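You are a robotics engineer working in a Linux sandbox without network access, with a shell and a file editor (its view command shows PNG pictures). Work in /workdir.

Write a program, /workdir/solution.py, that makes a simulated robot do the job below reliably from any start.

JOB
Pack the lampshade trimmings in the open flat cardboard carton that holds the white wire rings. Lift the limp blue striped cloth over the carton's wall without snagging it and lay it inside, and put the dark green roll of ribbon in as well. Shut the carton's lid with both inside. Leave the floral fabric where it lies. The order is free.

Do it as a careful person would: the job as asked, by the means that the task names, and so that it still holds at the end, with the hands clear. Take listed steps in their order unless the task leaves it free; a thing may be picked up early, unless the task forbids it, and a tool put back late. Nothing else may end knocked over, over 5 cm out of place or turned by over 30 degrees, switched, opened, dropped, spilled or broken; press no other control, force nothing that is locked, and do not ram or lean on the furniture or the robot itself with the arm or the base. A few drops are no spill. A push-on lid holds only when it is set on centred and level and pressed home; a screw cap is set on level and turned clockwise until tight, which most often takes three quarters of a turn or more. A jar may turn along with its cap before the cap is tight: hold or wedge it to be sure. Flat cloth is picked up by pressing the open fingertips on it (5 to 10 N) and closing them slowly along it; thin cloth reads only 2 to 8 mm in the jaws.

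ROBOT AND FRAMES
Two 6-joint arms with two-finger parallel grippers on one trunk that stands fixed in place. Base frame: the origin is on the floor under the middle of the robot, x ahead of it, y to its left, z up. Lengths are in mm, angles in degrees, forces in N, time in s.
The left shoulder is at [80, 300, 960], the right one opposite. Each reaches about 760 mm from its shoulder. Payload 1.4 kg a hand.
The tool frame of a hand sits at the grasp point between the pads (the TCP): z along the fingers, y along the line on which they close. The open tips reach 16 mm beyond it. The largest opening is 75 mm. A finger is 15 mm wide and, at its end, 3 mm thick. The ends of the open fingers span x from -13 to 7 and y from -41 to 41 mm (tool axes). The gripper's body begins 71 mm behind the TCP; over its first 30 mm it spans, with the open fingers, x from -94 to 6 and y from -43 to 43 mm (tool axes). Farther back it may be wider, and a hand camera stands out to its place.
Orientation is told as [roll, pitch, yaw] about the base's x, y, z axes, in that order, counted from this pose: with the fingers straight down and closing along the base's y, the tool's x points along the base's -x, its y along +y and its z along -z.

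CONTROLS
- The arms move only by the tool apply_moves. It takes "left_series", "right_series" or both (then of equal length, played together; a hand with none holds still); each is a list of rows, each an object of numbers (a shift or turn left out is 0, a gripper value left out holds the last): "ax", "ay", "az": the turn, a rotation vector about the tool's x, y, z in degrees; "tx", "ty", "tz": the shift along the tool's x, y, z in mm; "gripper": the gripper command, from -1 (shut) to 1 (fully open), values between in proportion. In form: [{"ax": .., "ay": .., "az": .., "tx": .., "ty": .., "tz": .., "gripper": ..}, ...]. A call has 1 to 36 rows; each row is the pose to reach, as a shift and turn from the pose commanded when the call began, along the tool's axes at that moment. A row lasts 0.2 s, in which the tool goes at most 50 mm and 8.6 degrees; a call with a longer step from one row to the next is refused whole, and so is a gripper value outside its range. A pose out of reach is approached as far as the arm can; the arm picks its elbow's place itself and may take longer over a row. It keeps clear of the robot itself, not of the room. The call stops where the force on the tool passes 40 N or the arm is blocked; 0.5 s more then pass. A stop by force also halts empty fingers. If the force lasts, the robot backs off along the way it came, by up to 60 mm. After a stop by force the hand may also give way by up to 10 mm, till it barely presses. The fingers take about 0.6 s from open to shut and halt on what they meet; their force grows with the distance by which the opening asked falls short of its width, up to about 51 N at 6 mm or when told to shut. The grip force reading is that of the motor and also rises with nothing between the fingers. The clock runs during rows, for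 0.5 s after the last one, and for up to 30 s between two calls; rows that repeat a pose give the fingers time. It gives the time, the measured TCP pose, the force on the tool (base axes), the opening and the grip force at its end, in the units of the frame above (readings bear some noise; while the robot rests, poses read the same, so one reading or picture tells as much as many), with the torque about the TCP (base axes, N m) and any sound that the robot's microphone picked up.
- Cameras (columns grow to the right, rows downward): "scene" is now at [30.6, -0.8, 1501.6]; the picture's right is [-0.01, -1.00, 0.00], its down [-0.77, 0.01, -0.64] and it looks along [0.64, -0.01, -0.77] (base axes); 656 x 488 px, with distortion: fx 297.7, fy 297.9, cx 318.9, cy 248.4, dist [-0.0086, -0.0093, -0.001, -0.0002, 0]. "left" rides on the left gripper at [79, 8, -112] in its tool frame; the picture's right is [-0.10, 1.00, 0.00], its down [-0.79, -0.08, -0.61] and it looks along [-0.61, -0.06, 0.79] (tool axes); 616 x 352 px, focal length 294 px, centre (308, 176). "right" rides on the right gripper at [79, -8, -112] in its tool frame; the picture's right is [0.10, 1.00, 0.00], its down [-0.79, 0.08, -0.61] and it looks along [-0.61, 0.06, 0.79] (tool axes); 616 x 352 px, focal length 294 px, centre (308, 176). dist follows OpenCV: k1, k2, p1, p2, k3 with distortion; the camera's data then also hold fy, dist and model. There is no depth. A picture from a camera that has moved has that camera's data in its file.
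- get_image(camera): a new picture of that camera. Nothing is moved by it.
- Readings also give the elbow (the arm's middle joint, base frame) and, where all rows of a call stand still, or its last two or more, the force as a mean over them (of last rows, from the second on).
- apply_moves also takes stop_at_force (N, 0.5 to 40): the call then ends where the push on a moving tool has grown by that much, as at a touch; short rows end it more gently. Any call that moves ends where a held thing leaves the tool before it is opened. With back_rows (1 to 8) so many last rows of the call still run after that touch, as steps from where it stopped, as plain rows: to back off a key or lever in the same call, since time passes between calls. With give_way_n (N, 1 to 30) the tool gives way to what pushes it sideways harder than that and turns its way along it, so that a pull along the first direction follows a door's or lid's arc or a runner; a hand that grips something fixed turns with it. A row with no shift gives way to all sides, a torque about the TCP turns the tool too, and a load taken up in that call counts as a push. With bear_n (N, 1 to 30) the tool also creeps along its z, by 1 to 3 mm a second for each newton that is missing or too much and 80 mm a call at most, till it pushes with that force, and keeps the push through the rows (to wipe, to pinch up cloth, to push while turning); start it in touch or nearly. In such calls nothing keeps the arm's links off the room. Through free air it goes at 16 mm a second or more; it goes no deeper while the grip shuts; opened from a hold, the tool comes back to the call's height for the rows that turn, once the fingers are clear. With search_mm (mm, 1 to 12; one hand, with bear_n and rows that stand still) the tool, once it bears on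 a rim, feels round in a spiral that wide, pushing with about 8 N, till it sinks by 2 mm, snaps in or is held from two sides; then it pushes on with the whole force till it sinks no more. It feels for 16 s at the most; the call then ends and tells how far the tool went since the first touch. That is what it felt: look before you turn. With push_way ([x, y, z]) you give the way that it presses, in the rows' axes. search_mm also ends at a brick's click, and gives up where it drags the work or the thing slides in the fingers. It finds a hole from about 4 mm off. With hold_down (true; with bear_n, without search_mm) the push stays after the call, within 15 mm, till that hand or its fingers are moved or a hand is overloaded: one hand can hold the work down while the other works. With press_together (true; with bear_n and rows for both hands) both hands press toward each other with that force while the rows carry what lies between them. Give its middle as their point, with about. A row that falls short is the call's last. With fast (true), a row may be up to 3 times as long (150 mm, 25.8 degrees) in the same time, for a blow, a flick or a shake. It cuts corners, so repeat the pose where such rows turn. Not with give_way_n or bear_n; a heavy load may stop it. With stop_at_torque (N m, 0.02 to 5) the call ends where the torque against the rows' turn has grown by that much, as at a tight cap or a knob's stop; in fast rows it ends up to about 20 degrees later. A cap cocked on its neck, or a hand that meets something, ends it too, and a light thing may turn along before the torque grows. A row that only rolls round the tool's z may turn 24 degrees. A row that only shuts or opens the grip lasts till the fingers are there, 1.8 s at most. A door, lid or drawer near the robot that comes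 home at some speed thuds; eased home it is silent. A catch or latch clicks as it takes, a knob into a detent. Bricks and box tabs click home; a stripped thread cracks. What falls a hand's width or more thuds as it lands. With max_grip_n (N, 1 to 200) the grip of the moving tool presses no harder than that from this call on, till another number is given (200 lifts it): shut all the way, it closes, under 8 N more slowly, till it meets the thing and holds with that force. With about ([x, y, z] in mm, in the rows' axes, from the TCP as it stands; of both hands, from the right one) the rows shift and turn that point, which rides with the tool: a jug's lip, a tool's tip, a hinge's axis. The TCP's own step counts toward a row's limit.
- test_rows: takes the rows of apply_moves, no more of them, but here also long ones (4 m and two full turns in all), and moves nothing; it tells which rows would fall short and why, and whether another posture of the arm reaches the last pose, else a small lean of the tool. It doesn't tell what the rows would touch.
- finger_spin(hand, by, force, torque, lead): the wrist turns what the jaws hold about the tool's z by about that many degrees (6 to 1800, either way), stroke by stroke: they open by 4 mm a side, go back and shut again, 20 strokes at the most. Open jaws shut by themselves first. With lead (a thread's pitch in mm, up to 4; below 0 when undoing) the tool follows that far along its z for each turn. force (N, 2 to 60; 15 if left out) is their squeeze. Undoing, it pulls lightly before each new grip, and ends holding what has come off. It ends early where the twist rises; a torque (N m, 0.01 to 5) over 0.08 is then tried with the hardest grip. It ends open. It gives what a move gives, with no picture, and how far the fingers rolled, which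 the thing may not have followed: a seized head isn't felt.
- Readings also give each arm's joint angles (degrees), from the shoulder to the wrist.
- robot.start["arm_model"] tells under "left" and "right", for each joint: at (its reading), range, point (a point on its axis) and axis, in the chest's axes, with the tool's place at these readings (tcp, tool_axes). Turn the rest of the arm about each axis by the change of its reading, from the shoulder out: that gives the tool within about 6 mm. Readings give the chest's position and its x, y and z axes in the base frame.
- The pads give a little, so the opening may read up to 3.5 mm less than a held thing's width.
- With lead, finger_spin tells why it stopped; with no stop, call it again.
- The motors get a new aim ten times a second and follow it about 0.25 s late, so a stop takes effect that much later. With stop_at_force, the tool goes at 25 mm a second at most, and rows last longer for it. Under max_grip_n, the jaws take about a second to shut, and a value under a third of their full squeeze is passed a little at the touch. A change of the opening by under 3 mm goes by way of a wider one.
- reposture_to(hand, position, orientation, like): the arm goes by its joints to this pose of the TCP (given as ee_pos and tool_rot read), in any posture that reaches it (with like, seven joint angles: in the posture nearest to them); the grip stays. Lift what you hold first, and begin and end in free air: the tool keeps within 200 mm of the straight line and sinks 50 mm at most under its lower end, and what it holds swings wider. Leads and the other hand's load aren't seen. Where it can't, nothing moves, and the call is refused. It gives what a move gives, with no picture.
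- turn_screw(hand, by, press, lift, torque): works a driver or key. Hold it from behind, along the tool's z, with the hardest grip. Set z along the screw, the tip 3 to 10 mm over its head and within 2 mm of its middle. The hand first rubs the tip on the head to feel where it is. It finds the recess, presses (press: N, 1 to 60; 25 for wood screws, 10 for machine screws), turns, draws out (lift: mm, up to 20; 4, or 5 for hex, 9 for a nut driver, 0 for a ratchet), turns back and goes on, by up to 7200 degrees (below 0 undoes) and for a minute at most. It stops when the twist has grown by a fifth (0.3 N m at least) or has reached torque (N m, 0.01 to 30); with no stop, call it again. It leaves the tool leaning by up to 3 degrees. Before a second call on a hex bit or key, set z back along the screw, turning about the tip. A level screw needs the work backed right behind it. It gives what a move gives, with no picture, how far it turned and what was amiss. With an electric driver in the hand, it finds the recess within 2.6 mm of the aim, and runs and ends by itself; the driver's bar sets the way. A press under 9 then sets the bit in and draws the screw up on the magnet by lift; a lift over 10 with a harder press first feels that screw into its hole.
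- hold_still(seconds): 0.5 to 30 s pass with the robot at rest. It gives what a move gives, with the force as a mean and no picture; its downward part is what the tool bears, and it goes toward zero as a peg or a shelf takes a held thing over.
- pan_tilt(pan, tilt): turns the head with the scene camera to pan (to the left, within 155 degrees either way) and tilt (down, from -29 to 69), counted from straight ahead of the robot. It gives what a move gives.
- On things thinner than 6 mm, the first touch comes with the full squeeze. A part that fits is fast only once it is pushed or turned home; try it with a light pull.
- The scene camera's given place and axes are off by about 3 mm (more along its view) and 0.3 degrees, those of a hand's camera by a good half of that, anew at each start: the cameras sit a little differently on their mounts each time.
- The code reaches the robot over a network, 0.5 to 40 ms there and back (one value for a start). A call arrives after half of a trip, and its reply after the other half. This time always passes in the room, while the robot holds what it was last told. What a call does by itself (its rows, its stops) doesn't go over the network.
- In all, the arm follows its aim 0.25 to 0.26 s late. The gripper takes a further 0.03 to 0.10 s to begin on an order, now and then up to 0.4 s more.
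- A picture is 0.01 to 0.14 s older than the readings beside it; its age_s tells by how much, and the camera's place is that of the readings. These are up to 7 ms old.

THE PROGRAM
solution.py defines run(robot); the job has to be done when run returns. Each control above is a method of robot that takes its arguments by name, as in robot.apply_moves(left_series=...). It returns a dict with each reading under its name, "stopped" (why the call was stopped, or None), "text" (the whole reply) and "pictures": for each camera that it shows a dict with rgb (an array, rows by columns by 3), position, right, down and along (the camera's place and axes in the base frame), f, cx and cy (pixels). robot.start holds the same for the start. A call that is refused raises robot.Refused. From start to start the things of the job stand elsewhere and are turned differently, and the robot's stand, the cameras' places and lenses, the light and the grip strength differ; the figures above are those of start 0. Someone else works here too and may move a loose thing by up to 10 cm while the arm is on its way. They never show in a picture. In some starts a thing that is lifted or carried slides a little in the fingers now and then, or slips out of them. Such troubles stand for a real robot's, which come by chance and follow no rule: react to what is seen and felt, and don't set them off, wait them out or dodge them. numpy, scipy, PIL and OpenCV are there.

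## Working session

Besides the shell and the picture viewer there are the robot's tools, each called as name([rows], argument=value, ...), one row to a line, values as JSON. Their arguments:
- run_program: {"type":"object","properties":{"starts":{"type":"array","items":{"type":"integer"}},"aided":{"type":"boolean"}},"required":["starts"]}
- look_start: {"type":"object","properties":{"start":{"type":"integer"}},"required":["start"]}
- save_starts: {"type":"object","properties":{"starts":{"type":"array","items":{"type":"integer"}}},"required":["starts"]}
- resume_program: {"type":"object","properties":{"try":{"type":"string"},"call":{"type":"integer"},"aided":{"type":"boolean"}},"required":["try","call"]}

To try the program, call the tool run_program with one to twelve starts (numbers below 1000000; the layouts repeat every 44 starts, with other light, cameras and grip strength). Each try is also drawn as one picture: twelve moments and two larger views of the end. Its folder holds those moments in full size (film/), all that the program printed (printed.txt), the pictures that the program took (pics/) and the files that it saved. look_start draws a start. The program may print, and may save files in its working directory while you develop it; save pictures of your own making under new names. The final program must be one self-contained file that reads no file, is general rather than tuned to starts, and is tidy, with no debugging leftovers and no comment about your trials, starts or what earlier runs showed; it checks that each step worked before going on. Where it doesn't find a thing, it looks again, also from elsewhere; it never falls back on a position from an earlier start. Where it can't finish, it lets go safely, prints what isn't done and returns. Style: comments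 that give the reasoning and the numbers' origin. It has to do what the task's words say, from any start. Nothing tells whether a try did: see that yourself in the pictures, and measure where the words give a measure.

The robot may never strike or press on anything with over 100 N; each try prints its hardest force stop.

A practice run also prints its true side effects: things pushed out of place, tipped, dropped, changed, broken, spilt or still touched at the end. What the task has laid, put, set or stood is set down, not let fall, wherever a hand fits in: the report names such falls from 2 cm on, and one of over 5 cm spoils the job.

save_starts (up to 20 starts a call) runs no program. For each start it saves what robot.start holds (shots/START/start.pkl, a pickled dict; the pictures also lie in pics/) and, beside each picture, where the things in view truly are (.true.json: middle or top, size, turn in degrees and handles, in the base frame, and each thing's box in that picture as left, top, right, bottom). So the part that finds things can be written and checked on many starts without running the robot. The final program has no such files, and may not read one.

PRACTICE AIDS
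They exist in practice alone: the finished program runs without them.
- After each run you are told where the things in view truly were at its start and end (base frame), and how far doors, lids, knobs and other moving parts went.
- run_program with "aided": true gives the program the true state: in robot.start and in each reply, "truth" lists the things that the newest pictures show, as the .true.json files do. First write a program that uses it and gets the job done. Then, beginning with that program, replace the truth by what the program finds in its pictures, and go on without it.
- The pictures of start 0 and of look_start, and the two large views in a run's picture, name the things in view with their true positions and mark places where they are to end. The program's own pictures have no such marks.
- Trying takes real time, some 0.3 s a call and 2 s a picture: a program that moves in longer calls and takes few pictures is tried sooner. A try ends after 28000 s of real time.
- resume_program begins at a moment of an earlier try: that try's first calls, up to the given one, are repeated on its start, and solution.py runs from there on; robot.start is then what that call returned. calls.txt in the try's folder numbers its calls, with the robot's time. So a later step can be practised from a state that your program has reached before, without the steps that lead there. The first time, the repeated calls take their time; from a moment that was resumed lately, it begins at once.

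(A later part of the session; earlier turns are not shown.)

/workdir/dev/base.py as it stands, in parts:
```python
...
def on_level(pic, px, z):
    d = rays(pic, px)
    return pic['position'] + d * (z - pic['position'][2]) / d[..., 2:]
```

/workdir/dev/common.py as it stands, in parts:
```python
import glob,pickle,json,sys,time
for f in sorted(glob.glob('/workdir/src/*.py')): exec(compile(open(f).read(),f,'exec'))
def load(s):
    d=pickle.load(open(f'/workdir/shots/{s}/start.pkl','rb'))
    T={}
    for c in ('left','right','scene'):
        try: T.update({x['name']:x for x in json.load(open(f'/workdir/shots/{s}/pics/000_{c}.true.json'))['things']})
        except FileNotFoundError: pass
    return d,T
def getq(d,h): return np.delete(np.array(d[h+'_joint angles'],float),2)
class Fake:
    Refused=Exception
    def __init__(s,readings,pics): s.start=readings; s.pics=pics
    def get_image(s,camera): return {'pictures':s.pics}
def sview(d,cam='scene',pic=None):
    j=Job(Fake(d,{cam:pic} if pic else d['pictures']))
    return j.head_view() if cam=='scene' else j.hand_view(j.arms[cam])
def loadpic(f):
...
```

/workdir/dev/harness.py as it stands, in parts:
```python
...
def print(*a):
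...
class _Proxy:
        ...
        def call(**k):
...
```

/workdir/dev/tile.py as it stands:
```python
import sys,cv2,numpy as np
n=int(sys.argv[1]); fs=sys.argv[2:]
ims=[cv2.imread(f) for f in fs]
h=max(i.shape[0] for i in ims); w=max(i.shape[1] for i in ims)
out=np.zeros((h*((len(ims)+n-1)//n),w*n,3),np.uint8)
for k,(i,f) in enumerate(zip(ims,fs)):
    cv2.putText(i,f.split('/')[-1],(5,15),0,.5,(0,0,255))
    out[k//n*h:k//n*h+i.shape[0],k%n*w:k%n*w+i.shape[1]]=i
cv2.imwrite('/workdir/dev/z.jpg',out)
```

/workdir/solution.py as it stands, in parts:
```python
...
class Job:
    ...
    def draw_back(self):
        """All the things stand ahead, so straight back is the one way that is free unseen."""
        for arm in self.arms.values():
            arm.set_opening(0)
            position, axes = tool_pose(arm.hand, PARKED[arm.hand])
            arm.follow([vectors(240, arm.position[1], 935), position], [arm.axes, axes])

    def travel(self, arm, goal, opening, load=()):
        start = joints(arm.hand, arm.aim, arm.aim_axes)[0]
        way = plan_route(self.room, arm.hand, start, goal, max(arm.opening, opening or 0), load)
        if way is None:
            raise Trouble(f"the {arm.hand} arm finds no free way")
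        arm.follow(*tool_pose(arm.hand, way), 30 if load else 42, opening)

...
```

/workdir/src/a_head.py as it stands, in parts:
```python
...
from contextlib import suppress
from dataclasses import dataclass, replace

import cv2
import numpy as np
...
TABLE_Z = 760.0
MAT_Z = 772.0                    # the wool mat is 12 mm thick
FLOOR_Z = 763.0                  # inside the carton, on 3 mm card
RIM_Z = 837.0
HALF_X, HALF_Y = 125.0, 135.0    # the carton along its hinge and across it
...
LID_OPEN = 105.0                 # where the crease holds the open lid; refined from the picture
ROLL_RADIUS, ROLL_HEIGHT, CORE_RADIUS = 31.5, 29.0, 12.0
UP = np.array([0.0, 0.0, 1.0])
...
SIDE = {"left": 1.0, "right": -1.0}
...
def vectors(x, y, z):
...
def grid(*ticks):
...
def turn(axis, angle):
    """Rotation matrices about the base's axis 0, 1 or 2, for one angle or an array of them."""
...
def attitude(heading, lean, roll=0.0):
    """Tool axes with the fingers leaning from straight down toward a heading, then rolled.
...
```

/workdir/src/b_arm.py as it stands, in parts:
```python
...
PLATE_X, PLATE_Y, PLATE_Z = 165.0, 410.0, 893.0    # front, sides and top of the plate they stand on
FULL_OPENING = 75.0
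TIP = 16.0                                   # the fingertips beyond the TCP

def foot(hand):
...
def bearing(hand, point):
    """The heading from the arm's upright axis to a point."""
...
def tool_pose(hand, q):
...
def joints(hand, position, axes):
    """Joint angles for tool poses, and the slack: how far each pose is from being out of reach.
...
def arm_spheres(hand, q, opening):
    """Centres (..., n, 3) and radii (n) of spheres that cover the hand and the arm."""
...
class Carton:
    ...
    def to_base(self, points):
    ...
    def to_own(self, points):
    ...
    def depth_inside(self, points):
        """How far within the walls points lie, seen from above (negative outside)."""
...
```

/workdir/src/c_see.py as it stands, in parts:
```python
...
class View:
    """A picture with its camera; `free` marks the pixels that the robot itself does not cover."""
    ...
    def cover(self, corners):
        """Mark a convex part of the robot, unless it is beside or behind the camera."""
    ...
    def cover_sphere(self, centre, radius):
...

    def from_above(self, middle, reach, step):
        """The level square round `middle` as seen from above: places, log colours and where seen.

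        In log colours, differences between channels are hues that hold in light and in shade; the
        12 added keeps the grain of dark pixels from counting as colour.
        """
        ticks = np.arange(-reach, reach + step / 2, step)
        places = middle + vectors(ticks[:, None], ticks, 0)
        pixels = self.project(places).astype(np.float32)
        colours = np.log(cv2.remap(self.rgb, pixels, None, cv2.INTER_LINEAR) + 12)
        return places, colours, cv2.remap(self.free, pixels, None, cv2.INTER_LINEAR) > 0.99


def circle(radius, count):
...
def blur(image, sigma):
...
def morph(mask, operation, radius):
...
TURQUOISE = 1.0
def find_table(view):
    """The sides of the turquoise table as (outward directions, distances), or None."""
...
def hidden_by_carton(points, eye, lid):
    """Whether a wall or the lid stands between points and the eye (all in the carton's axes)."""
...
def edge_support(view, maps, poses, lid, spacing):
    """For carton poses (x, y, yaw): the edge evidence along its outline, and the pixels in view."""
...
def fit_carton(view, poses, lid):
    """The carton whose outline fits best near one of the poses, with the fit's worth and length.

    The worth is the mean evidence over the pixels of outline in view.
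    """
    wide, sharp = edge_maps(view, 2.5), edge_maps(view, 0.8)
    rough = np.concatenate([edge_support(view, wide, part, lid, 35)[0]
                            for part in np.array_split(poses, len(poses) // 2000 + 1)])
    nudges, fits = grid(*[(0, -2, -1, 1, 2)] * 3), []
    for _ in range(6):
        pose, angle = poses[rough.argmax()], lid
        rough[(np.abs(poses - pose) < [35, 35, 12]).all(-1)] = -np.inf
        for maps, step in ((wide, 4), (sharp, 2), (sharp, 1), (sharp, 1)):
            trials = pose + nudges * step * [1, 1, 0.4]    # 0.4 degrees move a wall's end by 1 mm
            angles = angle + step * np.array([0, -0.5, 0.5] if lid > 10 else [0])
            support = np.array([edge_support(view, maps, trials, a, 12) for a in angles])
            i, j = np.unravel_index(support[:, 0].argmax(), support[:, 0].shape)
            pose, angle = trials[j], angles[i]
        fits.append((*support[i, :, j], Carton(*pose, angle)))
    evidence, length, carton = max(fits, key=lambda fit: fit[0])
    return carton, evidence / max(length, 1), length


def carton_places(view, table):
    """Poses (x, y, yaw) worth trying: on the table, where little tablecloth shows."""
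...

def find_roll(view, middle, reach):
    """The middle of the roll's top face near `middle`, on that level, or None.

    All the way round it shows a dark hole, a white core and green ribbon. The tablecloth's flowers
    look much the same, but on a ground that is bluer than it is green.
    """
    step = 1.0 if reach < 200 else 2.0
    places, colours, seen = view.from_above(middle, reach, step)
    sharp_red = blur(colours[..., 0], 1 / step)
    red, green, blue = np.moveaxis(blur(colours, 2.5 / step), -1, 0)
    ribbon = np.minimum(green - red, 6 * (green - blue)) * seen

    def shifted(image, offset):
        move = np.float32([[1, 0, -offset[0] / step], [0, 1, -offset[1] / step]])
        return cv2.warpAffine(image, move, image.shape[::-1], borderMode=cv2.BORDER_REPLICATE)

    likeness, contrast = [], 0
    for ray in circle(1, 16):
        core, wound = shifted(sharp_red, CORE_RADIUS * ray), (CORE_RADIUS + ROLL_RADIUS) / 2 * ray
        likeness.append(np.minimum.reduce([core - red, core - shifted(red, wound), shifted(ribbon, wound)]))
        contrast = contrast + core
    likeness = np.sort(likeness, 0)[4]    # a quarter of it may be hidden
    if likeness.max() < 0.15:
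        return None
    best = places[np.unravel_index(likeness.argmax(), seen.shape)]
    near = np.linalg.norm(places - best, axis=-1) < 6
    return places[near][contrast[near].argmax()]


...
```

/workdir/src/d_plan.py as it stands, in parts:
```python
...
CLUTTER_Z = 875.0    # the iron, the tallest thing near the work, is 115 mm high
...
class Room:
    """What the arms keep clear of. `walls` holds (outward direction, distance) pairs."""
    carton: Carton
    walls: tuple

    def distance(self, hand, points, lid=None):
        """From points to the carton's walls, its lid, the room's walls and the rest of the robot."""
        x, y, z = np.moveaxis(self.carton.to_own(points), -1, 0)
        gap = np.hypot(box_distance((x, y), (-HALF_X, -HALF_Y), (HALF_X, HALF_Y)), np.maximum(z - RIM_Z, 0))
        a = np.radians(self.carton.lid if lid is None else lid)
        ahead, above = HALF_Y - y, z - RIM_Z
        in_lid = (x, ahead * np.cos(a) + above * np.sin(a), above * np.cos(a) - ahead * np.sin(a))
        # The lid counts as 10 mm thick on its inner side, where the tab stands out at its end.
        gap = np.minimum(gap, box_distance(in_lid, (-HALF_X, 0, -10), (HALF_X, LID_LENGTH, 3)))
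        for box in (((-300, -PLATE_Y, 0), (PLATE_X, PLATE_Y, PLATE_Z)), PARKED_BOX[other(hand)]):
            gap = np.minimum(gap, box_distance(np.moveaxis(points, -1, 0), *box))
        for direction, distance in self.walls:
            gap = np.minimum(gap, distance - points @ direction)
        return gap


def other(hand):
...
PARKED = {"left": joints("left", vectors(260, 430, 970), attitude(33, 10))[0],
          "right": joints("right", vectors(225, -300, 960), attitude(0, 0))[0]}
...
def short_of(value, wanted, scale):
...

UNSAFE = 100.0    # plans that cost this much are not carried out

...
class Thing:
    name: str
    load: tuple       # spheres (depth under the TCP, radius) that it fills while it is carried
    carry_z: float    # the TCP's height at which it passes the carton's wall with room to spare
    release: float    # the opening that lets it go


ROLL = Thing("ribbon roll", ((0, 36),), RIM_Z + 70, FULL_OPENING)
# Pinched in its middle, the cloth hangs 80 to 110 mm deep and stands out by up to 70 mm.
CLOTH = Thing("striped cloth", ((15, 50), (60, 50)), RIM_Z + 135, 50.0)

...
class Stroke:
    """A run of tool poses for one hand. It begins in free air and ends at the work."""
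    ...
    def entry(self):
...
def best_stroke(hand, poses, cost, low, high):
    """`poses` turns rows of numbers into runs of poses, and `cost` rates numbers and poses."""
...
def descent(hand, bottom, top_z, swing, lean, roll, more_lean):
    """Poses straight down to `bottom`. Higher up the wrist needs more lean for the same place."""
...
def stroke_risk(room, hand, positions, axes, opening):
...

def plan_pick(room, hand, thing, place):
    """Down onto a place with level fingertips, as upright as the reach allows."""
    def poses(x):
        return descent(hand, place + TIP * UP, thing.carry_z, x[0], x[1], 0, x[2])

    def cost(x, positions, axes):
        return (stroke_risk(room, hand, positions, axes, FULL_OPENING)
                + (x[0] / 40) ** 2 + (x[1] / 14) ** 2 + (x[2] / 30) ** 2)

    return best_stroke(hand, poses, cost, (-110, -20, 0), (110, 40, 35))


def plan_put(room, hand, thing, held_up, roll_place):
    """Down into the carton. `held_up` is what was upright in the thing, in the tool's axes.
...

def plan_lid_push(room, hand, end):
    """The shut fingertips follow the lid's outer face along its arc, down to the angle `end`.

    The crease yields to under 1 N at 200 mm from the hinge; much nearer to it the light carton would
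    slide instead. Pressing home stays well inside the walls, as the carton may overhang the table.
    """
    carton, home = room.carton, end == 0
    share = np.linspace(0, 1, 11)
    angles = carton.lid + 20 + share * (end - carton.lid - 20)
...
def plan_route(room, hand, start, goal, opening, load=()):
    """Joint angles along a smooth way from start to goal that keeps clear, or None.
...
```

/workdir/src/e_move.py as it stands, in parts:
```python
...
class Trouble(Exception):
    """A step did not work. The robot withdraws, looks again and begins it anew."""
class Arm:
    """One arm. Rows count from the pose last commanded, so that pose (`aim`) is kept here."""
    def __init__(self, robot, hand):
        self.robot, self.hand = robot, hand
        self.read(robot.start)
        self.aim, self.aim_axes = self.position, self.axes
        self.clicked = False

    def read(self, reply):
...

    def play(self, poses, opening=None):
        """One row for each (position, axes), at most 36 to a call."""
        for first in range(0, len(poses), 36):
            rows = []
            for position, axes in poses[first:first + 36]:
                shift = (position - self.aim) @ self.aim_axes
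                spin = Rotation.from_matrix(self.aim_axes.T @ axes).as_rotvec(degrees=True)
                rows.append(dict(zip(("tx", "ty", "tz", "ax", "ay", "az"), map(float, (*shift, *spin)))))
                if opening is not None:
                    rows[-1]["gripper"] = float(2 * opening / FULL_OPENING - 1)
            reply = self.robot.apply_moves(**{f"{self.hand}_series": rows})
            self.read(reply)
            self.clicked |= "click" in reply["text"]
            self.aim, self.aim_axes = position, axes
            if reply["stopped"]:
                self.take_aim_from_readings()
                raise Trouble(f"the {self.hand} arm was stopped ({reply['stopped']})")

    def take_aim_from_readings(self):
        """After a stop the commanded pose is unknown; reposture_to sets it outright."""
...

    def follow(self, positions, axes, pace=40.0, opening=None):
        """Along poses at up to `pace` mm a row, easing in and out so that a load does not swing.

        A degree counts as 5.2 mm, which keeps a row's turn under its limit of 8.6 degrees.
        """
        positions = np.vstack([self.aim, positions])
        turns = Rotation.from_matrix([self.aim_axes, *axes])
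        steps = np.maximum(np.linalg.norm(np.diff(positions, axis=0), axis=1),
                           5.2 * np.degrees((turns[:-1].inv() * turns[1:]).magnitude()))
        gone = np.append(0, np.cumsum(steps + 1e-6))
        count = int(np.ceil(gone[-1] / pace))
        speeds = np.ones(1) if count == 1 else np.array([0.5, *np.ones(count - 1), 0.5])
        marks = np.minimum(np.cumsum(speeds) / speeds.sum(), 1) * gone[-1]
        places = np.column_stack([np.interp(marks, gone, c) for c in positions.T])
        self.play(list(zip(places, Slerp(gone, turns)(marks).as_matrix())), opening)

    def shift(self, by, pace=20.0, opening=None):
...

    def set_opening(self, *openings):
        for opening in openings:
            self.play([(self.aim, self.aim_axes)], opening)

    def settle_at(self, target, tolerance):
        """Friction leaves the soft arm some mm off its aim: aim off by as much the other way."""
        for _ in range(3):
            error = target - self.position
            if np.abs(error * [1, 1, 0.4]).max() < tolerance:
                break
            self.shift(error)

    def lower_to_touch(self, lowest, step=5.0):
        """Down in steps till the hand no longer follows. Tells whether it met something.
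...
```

```bash
cd /workdir && python3 - <<'E'
import re
def sub(f,a,b):
    s=open(f).read(); assert s.count(a)==1,(f,a,s.count(a)); open(f,'w').write(s.replace(a,b))
sub('src/a_head.py','from dataclasses import dataclass, replace\n','from dataclasses import dataclass, replace\nfrom itertools import cycle\n')
sub('src/b_arm.py','''TIP = 16.0 ''','''HAND_CAMERA = np.array([79.0, 0.0, -112.0])  # in the tool's axes
TIP = 16.0 ''')
f='src/c_see.py'
sub(f,'''    def from_above(''','''    def on_level(self, points, z):
        """Where the lines of sight through points cross the height z."""
        return self.eye + (points - self.eye) * (z - self.eye[2]) / (points[..., 2:] - self.eye[2])

    def from_above(''')
sub(f,'''        for maps, step in ((wide, 4), (sharp, 2), (sharp, 1), (sharp, 1)):
            trials = pose + nudges * step * [1, 1, 0.4]    # 0.4 degrees move a wall's end by 1 mm
            angles = angle + step * np.array([0, -0.5, 0.5] if lid > 10 else [0])
            support = np.array([edge_support(view, maps, trials, a, 12) for a in angles])
            i, j = np.unravel_index(support[:, 0].argmax(), support[:, 0].shape)
            pose, angle = trials[j], angles[i]
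''','''        for maps, step in ((wide, 4), (wide, 0), (sharp, 2), (sharp, 1), (sharp, 1)):
            # 0.4 degrees move a wall's end by 1 mm. The round without a step tries all lid angles.
            trials = pose + (nudges * step * [1, 1, 0.4] if step else nudges[:1])
            angles = angle + step * np.array([0, -0.5, 0.5]) if step else np.arange(0, 121, 2.5)
            support = np.array([edge_support(view, maps, trials, a, 12) for a in angles])
            i, j = np.unravel_index(support[:, 0].argmax(), support[:, 0].shape)
            pose, angle = trials[j], angles[i]
''')
s=open(f).read()
s=s[:s.index('def find_roll')]+'''def without_cast(colours, seen):
    """Log colours in which the grey mat is grey, whatever the camera and the light.

    In red and in blue the mat falls short of green by 0.06 and 0.11, give or take 0.1. The floral
    fabric is nearly as grey but a little redder, hence the shares off the median.
    """
    red, green, blue = np.moveaxis(blur(colours, 1), -1, 0)
    grey = seen & (np.abs(red - green + 0.06) < 0.14) & (np.abs(blue - green + 0.11) < 0.12) & (green > 4.4)
    if grey.sum() < 200:
        return colours + [0.06, 0, 0.11]
    return colours - [np.percentile((red - green)[grey], 40), 0, np.percentile((blue - green)[grey], 60)]


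def find_roll(view, middle, reach):
    """The middle of the roll's top face near `middle`, on that level, or None.

    All the way round it shows a dark hole, a white core and green ribbon. The tablecloth's flowers
    look much the same, but their ground is bluer than green by 0.15 or more.
    """
    step = 1.0 if reach < 200 else 2.0
    places, colours, seen = view.from_above(middle, reach, step)
    colours = without_cast(colours, seen)
    sharp_red = blur(colours[..., 0], 1 / step)
    red, green, blue = np.moveaxis(blur(colours, 2.5 / step), -1, 0)
    ribbon = np.minimum(green - red, 6 * (green - blue + 0.1)) * seen

    def shifted(image, offset):
        move = np.float32([[1, 0, -offset[0] / step], [0, 1, -offset[1] / step]])
        return cv2.warpAffine(image, move, image.shape[::-1], borderMode=cv2.BORDER_REPLICATE)

    likeness, contrast = [], 0
    for ray in circle(1, 16):
        core, wound = shifted(sharp_red, CORE_RADIUS * ray), (CORE_RADIUS + ROLL_RADIUS) / 2 * ray
        likeness.append(np.minimum.reduce([core - red, core - shifted(red, wound), shifted(ribbon, wound)]))
        contrast = contrast + core
    likeness = np.sort(likeness, 0)[4]    # a quarter of it may be hidden
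    if likeness.max() < 0.15:
        return None
    best = places[np.unravel_index(likeness.argmax(), seen.shape)]
    near = np.linalg.norm(places - best, axis=-1) < 6
    return places[near][contrast[near].argmax()]


def find_cloth(view, middle, reach):
    """The places near `middle`, on that level, that the striped cloth covers, or None."""
    places, colours, seen = view.from_above(middle, reach, 2)
    red, green, blue = np.moveaxis(blur(without_cast(colours, seen), 0.8), -1, 0)
    # White flowers and glare on the tablecloth blur into the same pale blue, so keep off it.
    tablecloth = morph(morph(blue - red > TURQUOISE, cv2.MORPH_OPEN, 2), cv2.MORPH_DILATE, 5)
    stripes = seen & ~tablecloth & (blue - red > 0.2) & (blue - green > 0.04) & (green > 3.9)
    patches = morph(morph(stripes, cv2.MORPH_CLOSE, 4), cv2.MORPH_OPEN, 3)
    pattern = np.minimum(np.abs(red - blur(red, 3)), 0.15) * morph(patches, cv2.MORPH_ERODE, 5)
    _, labels = cv2.connectedComponents(patches.astype(np.uint8))
    weights = np.bincount(labels.ravel(), pattern.ravel())
    return places[labels == weights.argmax()] if weights.max() > 15 else None


def find_bare_mat(view, beside):
    """Places near `beside`, 35 mm apart, where the mat is bare for 60 mm all round."""
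    places, colours, seen = view.from_above(vectors(*beside[:2], MAT_Z), 300, 5)
    red, green, blue = np.moveaxis(blur(without_cast(colours, seen), 1), -1, 0)
    mat = seen & (np.abs(blue - red - 0.05) < 0.13) & (np.abs(blue - green) < 0.07) & (green > 4.2)
    room = 5 * cv2.distanceTransform(np.pad(mat, 1).astype(np.uint8), cv2.DIST_L2, 5)[1:-1, 1:-1]
    spots = []
    while room.max() >= 60:
        spots.append(places[np.unravel_index(room.argmax(), room.shape)])
        room[np.linalg.norm(places - spots[-1], axis=-1) < 35] = 0
    return np.array(spots).reshape(-1, 3)


'''
open(f,'w').write(s)

f='src/d_plan.py'
sub(f,'''    """What the arms keep clear of. `walls` holds (outward direction, distance) pairs."""
    carton: Carton
    walls: tuple
''','''    """What the arms keep clear of."""
    carton: Carton
    walls: tuple          # (outward direction, distance) pairs
    sweep: float = 0.0    # after a push, the lid may be up to this much lower than last seen
''')
sub(f,'''        a = np.radians(self.carton.lid if lid is None else lid)
        ahead, above = HALF_Y - y, z - RIM_Z
''','''        ahead, above = HALF_Y - y, z - RIM_Z
        highest = np.radians(self.carton.lid if lid is None else lid)
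        a = np.clip(np.arctan2(above, ahead), highest - np.radians(self.sweep), highest)
''')
sub(f,'RIM_Z + 135, 50.0)','RIM_Z + 155, 50.0)')
sub(f,'''def plan_pick(room, hand, thing, place):
    """Down onto a place with level fingertips, as upright as the reach allows."""
    def poses(x):
        return descent(hand, place + TIP * UP, thing.carry_z, x[0], x[1], 0, x[2])

    def cost(x, positions, axes):
        return (stroke_risk(room, hand, positions, axes, FULL_OPENING)
                + (x[0] / 40) ** 2 + (x[1] / 14) ** 2 + (x[2] / 30) ** 2)
''','''def approach(positions, axes):
    """The empty hand's way to the bottom of a descent.

    It begins 125 mm up the line of the fingers and 30 mm to the camera's side, where the camera has
    the whole thing in view. The last 55 mm, from above the crumpled cloth, go straight down.
    """
    axes = np.repeat(axes[..., -1:, :, :], 5, -3)
    back = (125 * axes[..., 2] / axes[..., 2:, 2] + 30 * axes[..., 0]) * [1, 1, 0]
    share, height = np.array([[1, 0.5, 0, 0, 0], [125, 90, 55, 25, 0]])[..., None]
    return positions[..., -1:, :] + share * back + height * UP, axes


def plan_pick(room, hand, thing, place, lean=0):
    """Down onto a place with level fingertips, as near to `lean` as the reach allows."""
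    def poses(x):
        return descent(hand, place + TIP * UP, thing.carry_z, x[0], x[1], 0, x[2])

    def cost(x, *lift):
        in_and_out = [np.concatenate(both, 1) for both in zip(approach(*lift), lift)]
        return (stroke_risk(room, hand, *in_and_out, FULL_OPENING)
                + (x[0] / 40) ** 2 + ((x[1] - lean) / 14) ** 2 + (lean / 20) ** 2 + (x[2] / 30) ** 2)
''')
sub(f,'''def plan_lid_push(''','''def share_hidden(carton, place, eyes):
    """How much of the 100 mm round a place the carton hides from each eye, at half its height."""
    ring = carton.to_own(vectors(*(place[:2] + np.vstack([circle(100, 12), circle(40, 8)])).T, RIM_Z - 35))
    return hidden_by_carton(ring, carton.to_own(eyes)[..., None, :], carton.lid).mean(-1)


def plan_look(room, hand, place):
    """A pose in which the hand's camera looks down on a place, past the fingers and the lid."""
    sight = turn(1, -23)[:, 2]    # midway between the picture's top edge and the shut fingers

    def poses(x):
        axes = attitude(bearing(hand, place) + x[0], x[1], x[2])
        return place - axes @ HAND_CAMERA - x[3][..., None] * (axes @ sight), axes

    def cost(x, positions, axes):
        hidden = share_hidden(room.carton, place, (positions + axes @ HAND_CAMERA)[:, 0])
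        return (stroke_risk(room, hand, positions, axes, 0) + short_of(positions[:, 0, 2], CLUTTER_Z + 45, 5)
                + 30 * hidden + 20 * (1 + axes[:, 0, 2] @ sight) + ((x[3] - 430) / 50) ** 2)

    return best_stroke(hand, poses, cost, (-90, -25, -60, 300), (90, 40, 60, 480))


def plan_lid_push(''')

f='src/e_move.py'
s=open(f).read()
a=s.index('            if reply["stopped"]:'); b=s.index('    def follow(')
s=s[:a]+'''            if reply["stopped"]:
                self.aim, self.aim_axes = self.position, self.axes    # a stop commands the pose reached
                raise Trouble(reply["stopped"])

'''+s[b:]
s=s.replace('''        self.clicked = False
''','''        self.stroke = None    # the one that the hand is in, and has to leave the way it came
        self.clicked = False
''')
a=s.index('    def set_opening('); b=s.index('    def settle_at(')
s=s[:a]+'''    def withdraw(self):
        """Back along the stroke to its beginning in free air."""
        if self.stroke is not None:
            positions, axes = self.stroke.positions, self.stroke.axes
            behind = max(np.linalg.norm(positions - self.position, axis=1).argmin() - 1, 0)
            self.follow(positions[behind::-1], axes[behind::-1], 22)
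            self.stroke = None

    def set_opening(self, *openings):
        self.play([(self.aim, self.aim_axes, opening) for opening in openings])

'''+s[b:]
s=s.replace('''    def play(self, poses, opening=None):
        """One row for each (position, axes), at most 36 to a call."""''','''    def play(self, poses):
        """One row for each (position, axes, opening or None), at most 36 to a call."""''').replace('for position, axes in poses[first','for position, axes, opening in poses[first')
s=s.replace('self.play(list(zip(places, Slerp(gone, turns)(marks).as_matrix())), opening)','self.play([(*pose, opening) for pose in zip(places, Slerp(gone, turns)(marks).as_matrix())])')
open(f,'w').write(s)
E
cat > src/f_job.py <<'E'
# ---------------------------------------------------------------- the job

HEAD_POSES = ((0, 54), (-20, 48), (15, 62))     # pan and tilt; the first shows all that the hands reach
WORK_AREA = (vectors(450, 0, MAT_Z), 450)       # middle and half width of all that the hands reach
NEARBY = 190                                    # a move of 100 mm, and half the cloth's width with some to spare
ROUNDS = 8                                      # of looking and acting, for each step


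class Job:
    """Each step looks first and tells whether it is done; if not, it acts and is called again."""

    def __init__(self, robot):
        self.robot = robot
        self.arms = {hand: Arm(robot, hand) for hand in SIDE}
        self.head_poses = cycle(HEAD_POSES)
        self.room = None
        self.search = {ROLL: WORK_AREA, CLOTH: WORK_AREA}    # where each thing is looked for next
        self.roll_place = None                               # once it has been seen in the carton
        self.held = None                                     # the thing and the stroke that picked it
        self.presses = 0

    # Looking

    def head_view(self):
        view = View(self.robot.get_image(camera="scene")["pictures"]["scene"])
        view.cover(grid((-60, PLATE_X), (-PLATE_Y, PLATE_Y), (PLATE_Z,)))
        for arm in self.arms.values():
            for centre, radius in zip(*arm_spheres(arm.hand, arm.joints, arm.opening)):
                view.cover_sphere(centre, radius + 6)
        return view

    def hand_view(self, arm):
        view = View(self.robot.get_image(camera=arm.hand)["pictures"][arm.hand])
        finger = np.vstack([grid((-15, 9), (-2, 5), (TIP + 2,)), grid((-94, 8), (-2, 38), (-71,))])
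        finger += [0, arm.opening / 2, 0]
        for part in (finger, finger * [1, -1, 1], grid((-96, 8), (-60, 60), (-68, -100))):
            view.cover(arm.position + part @ arm.axes.T)
        return view

    def turn_head(self):
        pan, tilt = next(self.head_poses)
        self.robot.pan_tilt(pan=pan, tilt=tilt)

    def survey(self):
        """Find the carton. The table stands in a corner, so its far sides stand for the walls."""
        self.turn_head()
        view = self.head_view()
        table = find_table(view)
        carton = table and fit_carton(view, carton_places(view, table), LID_OPEN)
        if not carton:
            raise Trouble("the carton is not in sight")
        corners = carton.to_base(grid((-HALF_X, HALF_X), (-HALF_Y, HALF_Y), (0,)))
        walls = tuple((side, max(distance + 20, (corners @ side).max() + 10))
                      for side, distance in zip(*table) if side[0] > 0.3)
        self.room = Room(carton, walls)
        return True

    def see_carton_again(self):
        """The carton within 120 mm of where it was, or None if too little of it is in view."""
        old, shifts = self.room.carton, range(-120, 121, 15)
        poses = [old.x, old.y, old.yaw] + grid(shifts, shifts, range(-36, 37, 6))
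        return fit_carton(self.head_view(), poses, old.lid - self.room.sweep)

    def update_carton(self):
        carton = self.see_carton_again()
        if not carton:
            self.turn_head()
            raise Trouble("the carton is no longer in sight")
        self.room = Room(carton, self.room.walls)

    def views_of(self, place):
        """Views of a place, taken as they are needed: from the head and from each hand."""
        behind_lid = share_hidden(self.room.carton, place, self.head_place) > 0.3
        if not behind_lid:
            yield self.head_view()
        for look in sorted((plan_look(self.room, hand, place) for hand in SIDE), key=lambda s: s.cost):
            if look.cost < UNSAFE:
                arm = self.enter(look)
                view = self.hand_view(arm)
                self.park(arm)
                yield view
        self.turn_head()
        yield self.head_view()

    def locate(self, thing):
        """Where to grip a thing, on the surface under it, and whether all of it is in the carton."""
        carton, (middle, reach) = self.room.carton, self.search[thing]
        for view in self.views_of(middle):
            if thing is ROLL:
                place = find_roll(view, vectors(*middle[:2], MAT_Z + ROLL_HEIGHT), reach)
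                inside = place is not None and carton.depth_inside(place) > ROLL_RADIUS / 2
            else:
                place, inside = judge_cloth(view, carton, find_cloth(view, vectors(*middle[:2], CLOTH_Z), reach))
            if place is not None:
                place = vectors(*place[:2], FLOOR_Z if carton.depth_inside(place) > 0 else MAT_Z)
                self.search[thing] = place, NEARBY
                return place, inside
        self.search[thing] = WORK_AREA
        raise Trouble(f"the {thing.name} is not in sight")

    # Getting about

    def draw_back(self):
        """All the things stand ahead, so straight back is the one way that is free unseen."""
        for arm in self.arms.values():
            if not self.is_parked(arm):
                position, axes = tool_pose(arm.hand, PARKED[arm.hand])
                arm.set_opening(0)
                arm.follow([vectors(240, arm.position[1], 935), position], [arm.axes, axes])
        return True

    def travel(self, arm, goal, opening=None):
        arm.withdraw()
        load = self.held[0].load if self.held else ()
        start = joints(arm.hand, arm.aim, arm.aim_axes)[0]
        way = plan_route(self.room, arm.hand, start, goal, max(arm.opening, opening or 0), load)
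        if way is None:
            raise Trouble(f"the {arm.hand} arm finds no free way")
        arm.follow(*tool_pose(arm.hand, way), 30 if load else 42, opening)

    def enter(self, stroke, opening=None):
        """Bring a stroke's arm to where it begins."""
        if stroke.cost >= UNSAFE:
            raise Trouble("no hand has room or reach for it")
        arm = self.arms[stroke.hand]
        self.travel(arm, stroke.entry(), opening)
        arm.stroke = stroke
        return arm

    def is_parked(self, arm):
        return np.linalg.norm(arm.aim - tool_pose(arm.hand, PARKED[arm.hand])[0]) < 1

    def park(self, arm):
        if not self.is_parked(arm):
            self.travel(arm, PARKED[arm.hand], 0)

    # Picking up and putting down

    def grip_roll(self, arm):
        """The open jaws leave 6 mm on either side of the roll, so the hand's camera aims them."""
        way = arm.stroke
        top = way.positions[-1] + (ROLL_HEIGHT - TIP) * UP

        def roll_top():
            seen = find_roll(self.hand_view(arm), top, 130)
            if seen is None or np.linalg.norm(seen - top) > 30:
                raise Trouble("the roll is no longer where it was")
            return seen

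        roll_top()
        arm.follow(way.positions[:3], way.axes[:3], 25)
        for _ in range(4):
            seen = roll_top()
            miss = (seen - arm.position) * [1, 1, 0]
            if abs(miss @ arm.axes[:, 1]) < 1.5 and np.linalg.norm(miss) < 4:
                break
            arm.settle_at(seen + (TIP + 12) * UP, 1.2)
        arm.shift((way.positions[-1, 2] + 6 - arm.position[2]) * UP, 12)
        arm.lower_to_touch(TABLE_Z + TIP - 8)
        if arm.position[2] > top[2] + TIP - 8:
            raise Trouble("a finger has come down on the roll")
        arm.shift(10 * UP)    # only unloads the fingertips, so that they slide when they shut
        arm.set_opening(0)

    def grip_cloth(self, arm):
        """Press the open fingertips on the cloth's middle and shut them slowly along it."""
        way = arm.stroke
        target = vectors(*way.positions[-1, :2], CLOTH_Z)
        view = self.hand_view(arm)
        seen, _ = judge_cloth(view, self.room.carton, find_cloth(view, target, NEARBY))
        if seen is None or np.linalg.norm(seen - target) > 35:
            raise Trouble("the cloth is no longer where it was")
        arm.follow(way.positions, way.axes, 18)
        arm.lower_to_touch(TABLE_Z + TIP - 8)
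        try:
            arm.set_opening(55, 35, 15, 0)
        except Trouble:    # a fold that springs from the jaws stops the call, but more are gathered
            arm.set_opening(0)

    def check_grip(self, arm, thing):
        if not thing.width[0] < arm.opening < thing.width[1]:
            raise Trouble(f"the {thing.name} is not in the {arm.hand} hand")

    def pick_up(self, thing, pick):
        arm = self.enter(Stroke(pick.hand, *approach(pick.positions, pick.axes), pick.cost), FULL_OPENING)
        (self.grip_roll if thing is ROLL else self.grip_cloth)(arm)
        arm.stroke, self.held = pick, (thing, pick)
        self.check_grip(arm, thing)
        arm.withdraw()
        self.check_grip(arm, thing)
        if thing is CLOTH and find_hang(self.head_view(), arm.position) > 190:
            raise Trouble("the cloth hangs too low to clear the wall")

    def set_down(self, arm, thing):
        """Down the arm's stroke till the thing rests, and open."""
        if thing is ROLL:
            arm.follow(arm.stroke.positions[1:] + 10 * UP, arm.stroke.axes[1:], 18)
            arm.lower_to_touch(TABLE_Z + TIP - 8)
            arm.shift(10 * UP)
        else:
            arm.follow(arm.stroke.positions, arm.stroke.axes, 18)
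        self.release(arm)

    def release(self, arm):
        (thing, _), self.held = self.held, None
        self.search[thing] = vectors(*arm.position[:2], MAT_Z), NEARBY
        arm.set_opening(thing.release)

    def choose_strokes(self, thing, place):
        """The best stroke to pick a thing up and the one to put it down.

        Where only one hand reaches the thing and the lid is in its way, that hand lays it on a bare
        spot of the mat for the other one.
        """
        def put_after(pick):
            return plan_put(self.room, pick.hand, thing, pick.axes[-1][2], self.roll_place)

        picks = [plan_pick(self.room, hand, thing, place, lean) for hand in SIDE for lean in thing.leans]
        pairs = [(pick, put_after(pick)) for pick in picks if pick.cost < UNSAFE]
        ways = [(pick.cost + put.cost, pick, put) for pick, put in pairs if put.cost < UNSAFE]
        if pairs and all(cost > AWKWARD for cost, _, _ in ways):
            pick = min(picks, key=lambda stroke: stroke.cost)
            spots = find_bare_mat(self.head_view(), place)
            for spot in spots[np.linalg.norm(spots - foot(other(pick.hand)), axis=1).argsort()[:8]]:
                lay, take = (plan_pick(self.room, hand, thing, spot) for hand in (pick.hand, other(pick.hand)))
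                if max(lay.cost, take.cost) < UNSAFE and (put := put_after(take)).cost < UNSAFE:
                    ways.append((pick.cost + lay.cost + take.cost + put.cost + AWKWARD / 2, pick, lay))
        if not ways:
            raise Trouble(f"no hand can bring the {thing.name} to the carton")
        return min(ways, key=lambda way: way[0])[1:]

    def pack(self, thing):
        self.update_carton()
        place, inside = self.locate(thing)
        if inside:
            if thing is ROLL:
                self.roll_place = place
            return True
        pick, put = self.choose_strokes(thing, place)
        self.pick_up(thing, pick)
        self.check_carton_stayed()
        arm = self.enter(put)
        self.check_grip(arm, thing)
        self.check_carton_stayed()
        self.set_down(arm, thing)
        self.park(arm)
        return False

    def check_carton_stayed(self):
        old, new = self.room.carton, self.see_carton_again()
        if new and max(np.hypot(new.x - old.x, new.y - old.y), 2.5 * abs(new.yaw - old.yaw)) > 18:
            self.room = Room(replace(new, lid=old.lid), self.room.walls)
            raise Trouble("the carton has been moved")

    # The lid

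    def shut_lid(self):
        """First over the top from behind, then home from above: one attitude cannot do both."""
        self.update_carton()
        lid = self.room.carton.lid
        # The tab holds the lid 4 degrees ajar until it clicks in, which the head cannot tell apart.
        if lid < 10 and (any(arm.clicked for arm in self.arms.values()) or self.presses >= 3):
            return True
        end = 40 if lid > 60 else 0
        push = min((plan_lid_push(self.room, hand, end) for hand in SIDE), key=lambda stroke: stroke.cost)
        arm = self.enter(push, 0)
        self.check_carton_stayed()
        self.room = replace(self.room, sweep=lid - end)
        arm.follow(push.positions, push.axes, 16)
        if end == 0:
            arm.lower_to_touch(RIM_Z - 15)
            self.presses += 1
        self.park(arm)
        return False

    # When a step fails

    def recover(self):
        """Put what is held back where it came from, and park the arms."""
        if self.held:
            thing, pick = self.held
            arm = self.arms[pick.hand]
            if arm.opening > thing.width[0]:
                self.set_down(self.enter(pick), thing)
            else:
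                self.release(arm)
        if self.room:
            for arm in self.arms.values():
                self.park(arm)

    def carry_out(self, step):
        for _ in range(ROUNDS):
            try:
                self.recover()
                if step():
                    return True
            except (Trouble, self.robot.Refused) as trouble:
                print(f"Trying again: {trouble}")
        return False

    def let_go(self):
        """End with empty hands: if the way back is barred, set the load down right where it is."""
        with suppress(Trouble, self.robot.Refused):
            self.recover()
        if self.held:
            arm = self.arms[self.held[1].hand]
            with suppress(Trouble, self.robot.Refused):
                arm.lower_to_touch(TABLE_Z + TIP)
                self.release(arm)
                arm.shift(80 * UP)


def run(robot):
    job = Job(robot)
    steps = [("draw the arms back", job.draw_back),
             ("find the carton", job.survey),
             ("put the ribbon roll in", lambda: job.pack(ROLL)),
             ("lay the striped cloth in", lambda: job.pack(CLOTH)),
             ("shut the lid", job.shut_lid)]
    for number, (_, step) in enumerate(steps):
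        if not job.carry_out(step):
            job.let_go()
            print("Not done: " + ", ".join(name for name, _ in steps[number:]))
            return
    print("The roll and the cloth are in the carton, and its lid is shut.")
E
python3 - <<'E'
def sub(f,a,b):
    s=open(f).read(); assert s.count(a)==1,(f,a,s.count(a)); open(f,'w').write(s.replace(a,b))
f='/workdir/src/c_see.py'
sub(f,'''    """The carton whose outline fits best near one of the poses, with the fit's worth and length.

    The worth is the mean evidence over the pixels of outline in view.
    """
''','''    """The carton whose outline fits best near one of the poses, or None.

    In full view the outline is some 900 pixels long, with a mean evidence of about 0.5.
    """
    if not len(poses):
        return None
''')
sub(f,'''    return carton, evidence / max(length, 1), length''','''    return carton if length > 350 and evidence > 0.33 * length else None''')
sub(f,'''def find_bare_mat(''','''def judge_cloth(view, carton, places):
    """From find_cloth's places: where to pinch the cloth, and whether all of it is in the carton.

    Whatever is inside is seen through the rim, so its lines of sight cross the rim's height within
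    the walls (known to 8 mm). A pinch near the middle keeps the hang short; the fingers need 50 mm
    beside a wall.
    """
    if places is None:
        return None, False
    middle = places.mean(0)
    inside = (np.percentile(carton.depth_inside(view.on_level(places, RIM_Z)), 2) > -8
              and carton.depth_inside(middle) > 35)
    costs = np.linalg.norm(places - middle, axis=1) + 5 * np.maximum(50 - np.abs(carton.depth_inside(places)), 0)
    return places[costs.argmin()], inside


def find_hang(view, grip):
    """How far the cloth seems to hang below the grip. Folds toward the camera add up to 70 mm."""
    places = find_cloth(view, grip - 80 * UP, 220)
    if places is None:
        return 0.0
    ahead, sights = (grip - view.eye) * [1, 1, 0], places - view.eye
    return grip[2] - view.eye[2] - (sights[:, 2] * (ahead @ ahead) / (sights @ ahead)).min()


def find_bare_mat(''')
f='/workdir/src/d_plan.py'
sub(f,'''    release: float    # the opening that lets it go
''','''    width: tuple      # the least and the most that the jaws read when they hold it
    release: float    # the opening that lets it go
    leans: tuple      # of the hand, worth trying for the grip
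''')
sub(f,'''ROLL = Thing("ribbon roll", ((0, 36),), RIM_Z + 70, FULL_OPENING)''','''# The roll reads 63 mm, or 29 if it has fallen on its side. Gripped with the lean that a far carton
# will need, it arrives there level.
ROLL = Thing("ribbon roll", ((0, 36),), RIM_Z + 70, (20, 72), FULL_OPENING, (0, 25))''')
sub(f,'RIM_Z + 155, 50.0)','RIM_Z + 155, (1, 20), 50.0, (0,))')
sub(f,'UNSAFE = 100.0 ','AWKWARD = 40.0    # a way that costs this much is worth a search for a better one\nUNSAFE = 100.0 ')
sub('/workdir/src/a_head.py','FLOOR_Z = ','CLOTH_Z = 792.0                  # the mean height of the crumpled cloth\'s surface\nFLOOR_Z = ')
sub('/workdir/src/f_job.py','''        self.head_poses = cycle(HEAD_POSES)
''','''        self.head_poses = cycle(HEAD_POSES)
        self.head_place = np.array(robot.start["pictures"]["scene"]["position"], float)
''')
E
cat > dev/tcarton.py <<'E'
from common import *
for s in map(int,sys.argv[1:]):
    d,T=load(s); v=sview(d); t0=time.time()
    tb=find_table(v); m=np.array(T['wool pressing mat']['centre'])
    P=carton_places(v,tb)
    c=fit_carton(v,P,LID_OPEN); t=T['ring carton']
    r=find_roll(v,vectors(450,0,801),450); cl=find_cloth(v,vectors(450,0,CLOTH_Z),450)
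    print(s,'tab',np.degrees(np.arctan2(tb[0][0,1],tb[0][0,0])).round(),(tb[1]-tb[0]@m).round(),len(P),c and 'err %.0f %.0f %.1f lid %.1f  %.1fs'%(c.x-t['centre'][0],c.y-t['centre'][1],(c.yaw-t['yaw']+180)%360-180,c.lid,time.time()-t0),
      'roll',r if r is None else (r-T['ribbon roll']['centre'])[:2].round(),'cloth',cl if cl is None else ((cl.mean(0)-T['striped rag']['centre'])[:2].round(),len(cl)),flush=True)
E
cd dev; export OMP_NUM_THREADS=1; (python3 tcarton.py $(seq 0 23) > /tmp/a.txt 2>&1 & python3 tcarton.py $(seq 24 47) > /tmp/b.txt 2>&1; wait); cat /tmp/a.txt /tmp/b.txt | sed 's/array//g; s/\. / /g; s/  */ /g'
```

```text
0 tab 45.0 [552 316 297 613.] 37260 err 2 2 0.2 lid 106.5 3.4s roll [-1 1.] cloth (([ 3., -4.]), 2371)
1 tab 44.0 [561 332 302 616.] 60120 err 3 -1 0.2 lid 104.5 3.9s roll [ 1 -2.] cloth (([ 3., -7.]), 2498)
2 tab 45.0 [554 19 298 609.] 46200 err 0 1 -0.4 lid 105.5 2.4s roll [1 1.] cloth (([ 1., -2.]), 2222)
3 tab 45.0 [551 384 306 609.] 60480 err 2 3 0.2 lid 103.5 2.8s roll [-1 2.] cloth (([-1., -4.]), 2398)
4 tab 45.0 [555 435 308 606.] 50580 err -2 5 -0.4 lid 105.0 2.7s roll [-3 4.] cloth (([-1., -5.]), 2353)
5 tab 45.0 [572 450 310 619.] 45360 err 5 0 0.6 lid 106.5 2.3s roll [0 1.] cloth (([ 3., -1.]), 2577)
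6 tab 45.0 [554 379 317 608.] 41160 err -2 4 0.4 lid 105.5 2.5s roll [1 3.] cloth (([-24., 4.]), 757)
7 tab 45.0 [548 28 298 598.] 43260 err -3 4 -0.6 lid 106.0 3.1s roll [-3 4.] cloth (([-3., -2.]), 2480)
8 tab 44.0 [571 441 296 603.] 49320 err 3 3 0.4 lid 107.0 3.3s roll [3 3.] cloth (([ 6., -4.]), 2470)
9 tab 45.0 [558 391 299 596.] 55620 err 4 4 0.8 lid 105.0 3.5s roll [-1 2.] cloth (([-1., 1.]), 2430)
10 tab 43.0 [571 385 295 609.] 48660 err 3 3 -0.2 lid 104.5 3.2s roll [1 1.] cloth (([ 2., -2.]), 2447)
11 tab 46.0 [550 351 310 610.] 55800 err 0 0 0.4 lid 106.0 2.7s roll [-4 0.] cloth (([-9., 9.]), 1872)
12 tab 45.0 [547 -50 308 602.] 34860 err -4 5 1.2 lid 106.0 2.3s roll [-2 0.] cloth (([-5., -4.]), 2235)
13 tab 45.0 [557 516 283 598.] 69360 err -2 7 0.4 lid 105.5 2.9s roll [2 4.] cloth (([2., 0.]), 2524)
14 tab 45.0 [558 317 310 613.] 49500 err 0 3 0.8 lid 105.5 2.6s roll [1 2.] cloth (([ 1., -1.]), 2433)
15 tab 45.0 [557 395 300 607.] 60360 err 8 3 1.0 lid 104.0 3.3s roll [4 0.] cloth (([ 5., -3.]), 2386)
16 tab 45.0 [549 371 305 602.] 48120 err 1 3 0.6 lid 106.0 3.1s roll [-1 1.] cloth (([-1., -3.]), 2531)
17 tab 44.0 [547 492 304 587.] 45960 err -11 5 -0.6 lid 104.0 3.0s roll [-9 0.] cloth (([-10., -3.]), 2117)
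18 tab 40.0 [597 327 278 622.] 64740 err 6 0 0.0 lid 105.0 3.4s roll [ 2 -1.] cloth (([ 4., -9.]), 2247)
19 tab 27.0 [682 419 244 652.] 66060 err 0 -6 0.2 lid 103.0 2.8s roll [-1 -8.] cloth (([ -0., -14.]), 2320)
20 tab 46.0 [554 231 309 612.] 77100 err 0 8 -0.4 lid 104.5 3.1s roll [-2 5.] cloth (([-2., 2.]), 2389)
21 tab 45.0 [546 263 303 597.] 60300 err 0 -1 0.6 lid 104.0 3.0s roll [-2 -3.] cloth (([ -0., -10.]), 2329)
22 tab 45.0 [549 488 288 593.] 63840 err -3 3 0.2 lid 104.0 2.6s roll [-3 0.] cloth (([-3., -3.]), 2177)
23 tab 45.0 [552 81 303 604.] 50520 err -2 1 -0.4 lid 106.0 2.3s roll [-4 1.] cloth (([-3., -3.]), 2456)
24 tab 44.0 [565 334 303 614.] 61320 err 5 6 -0.2 lid 105.0 2.9s roll [3 4.] cloth (([ 1., -1.]), 2273)
25 tab 45.0 [572 416 299 613.] 58560 err 14 5 0.4 lid 106.5 2.7s roll [7 2.] cloth (([9., 4.]), 1989)
26 tab 45.0 [556 25 301 606.] 39360 err 1 4 -0.4 lid 106.0 2.1s roll [1 2.] cloth (([ 2., -2.]), 2517)
27 tab 45.0 [565 540 295 614.] 44760 err 7 3 -0.6 lid 105.5 2.4s roll [5 4.] cloth (([4., 8.]), 2081)
28 tab 45.0 [564 571 298 591.] 60960 err -252 190 76.4 lid 107.0 2.6s roll [-1 12.] cloth (([-4., 13.]), 2373)
29 tab 45.0 [558 535 299 599.] 62100 err 2 4 -0.6 lid 105.0 2.7s roll [-1 3.] cloth (([0., 1.]), 2280)
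30 tab 44.0 [558 18 296 602.] 48600 err -1 5 0.4 lid 104.5 2.3s roll [-1 4.] cloth (([-0., -2.]), 2414)
31 tab 45.0 [538 35 316 607.] 39720 err -11 -1 0.6 lid 105.5 3.0s roll [-8 -3.] cloth (([-7., -7.]), 2493)
32 tab 46.0 [540 435 316 616.] 52740 err -2 0 0.8 lid 105.5 3.3s roll [ 0 -5.] cloth (([-0., -9.]), 2429)
33 tab 45.0 [554 430 303 617.] 45420 err -2 -1 -1.0 lid 105.5 2.9s roll [-2 -2.] cloth (([ 0., -6.]), 2397)
34 tab 45.0 [365 487 310 612.] 53400 err 2 2 -0.8 lid 105.5 2.7s roll [-3 1.] cloth (([-3., -4.]), 2244)
35 tab 45.0 [563 472 300 625.] 63120 err 7 -2 -0.8 lid 106.0 3.0s roll [7 0.] cloth (([ 8., -4.]), 2699)
36 tab 45.0 [568 16 298 603.] 42420 err 3 7 0.2 lid 105.5 2.2s roll [-1 7.] cloth (([2., 4.]), 2438)
37 tab 45.0 [561 431 305 613.] 56460 err 4 1 -0.4 lid 105.5 2.5s roll [2 1.] cloth (([ 5., -1.]), 2556)
38 tab 46.0 [549 6 299 596.] 57960 err 2 6 -0.2 lid 105.0 2.5s roll [0 6.] cloth (([0., 2.]), 2358)
39 tab 46.0 [555 31 308 613.] 42960 None roll [2 3.] cloth (([-0., 1.]), 2570)
40 tab 22.0 [726 236 238 459.] 37200 None roll [-2 -2.] cloth (([ 3., -27.]), 1416)
41 tab 45.0 [547 380 313 602.] 58140 err 2 -4 -0.2 lid 104.5 3.1s roll [ 0 -5.] cloth (([ 1., -9.]), 2481)
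42 tab 45.0 [549 507 297 587.] 67680 err 5 4 -0.2 lid 105.0 3.6s roll [1 1.] cloth (([ 2., -5.]), 2206)
43 tab 45.0 [552 360 313 607.] 45360 err 2 4 0.6 lid 106.5 2.8s roll [-2 0.] cloth (([-1., -3.]), 2506)
44 tab 45.0 [552 228 297 611.] 37200 err 1 7 0.6 lid 106.5 2.6s roll [-1 3.] cloth (([ 2., -1.]), 2272)
45 tab 45.0 [551 463 298 605.] 55860 err -1 4 0.2 lid 104.0 3.2s roll [-1 2.] cloth (([-1., -1.]), 2460)
46 tab 45.0 [556 21 295 598.] 46980 err 4 7 0.0 lid 106.0 2.9s roll [3 5.] cloth (([3., 1.]), 2265)
47 tab 46.0 [541 14 304 596.] 56100 err 0 6 0.6 lid 103.5 3.2s roll [-1 2.] cloth (([-2., -2.]), 2336)
```

```bash
cd /workdir && python3 dev/tile.py 3 $(for s in 28 40 19 6 34 18; do echo shots/$s/pics/000_scene.png; done)
```

```text
(no output)
```

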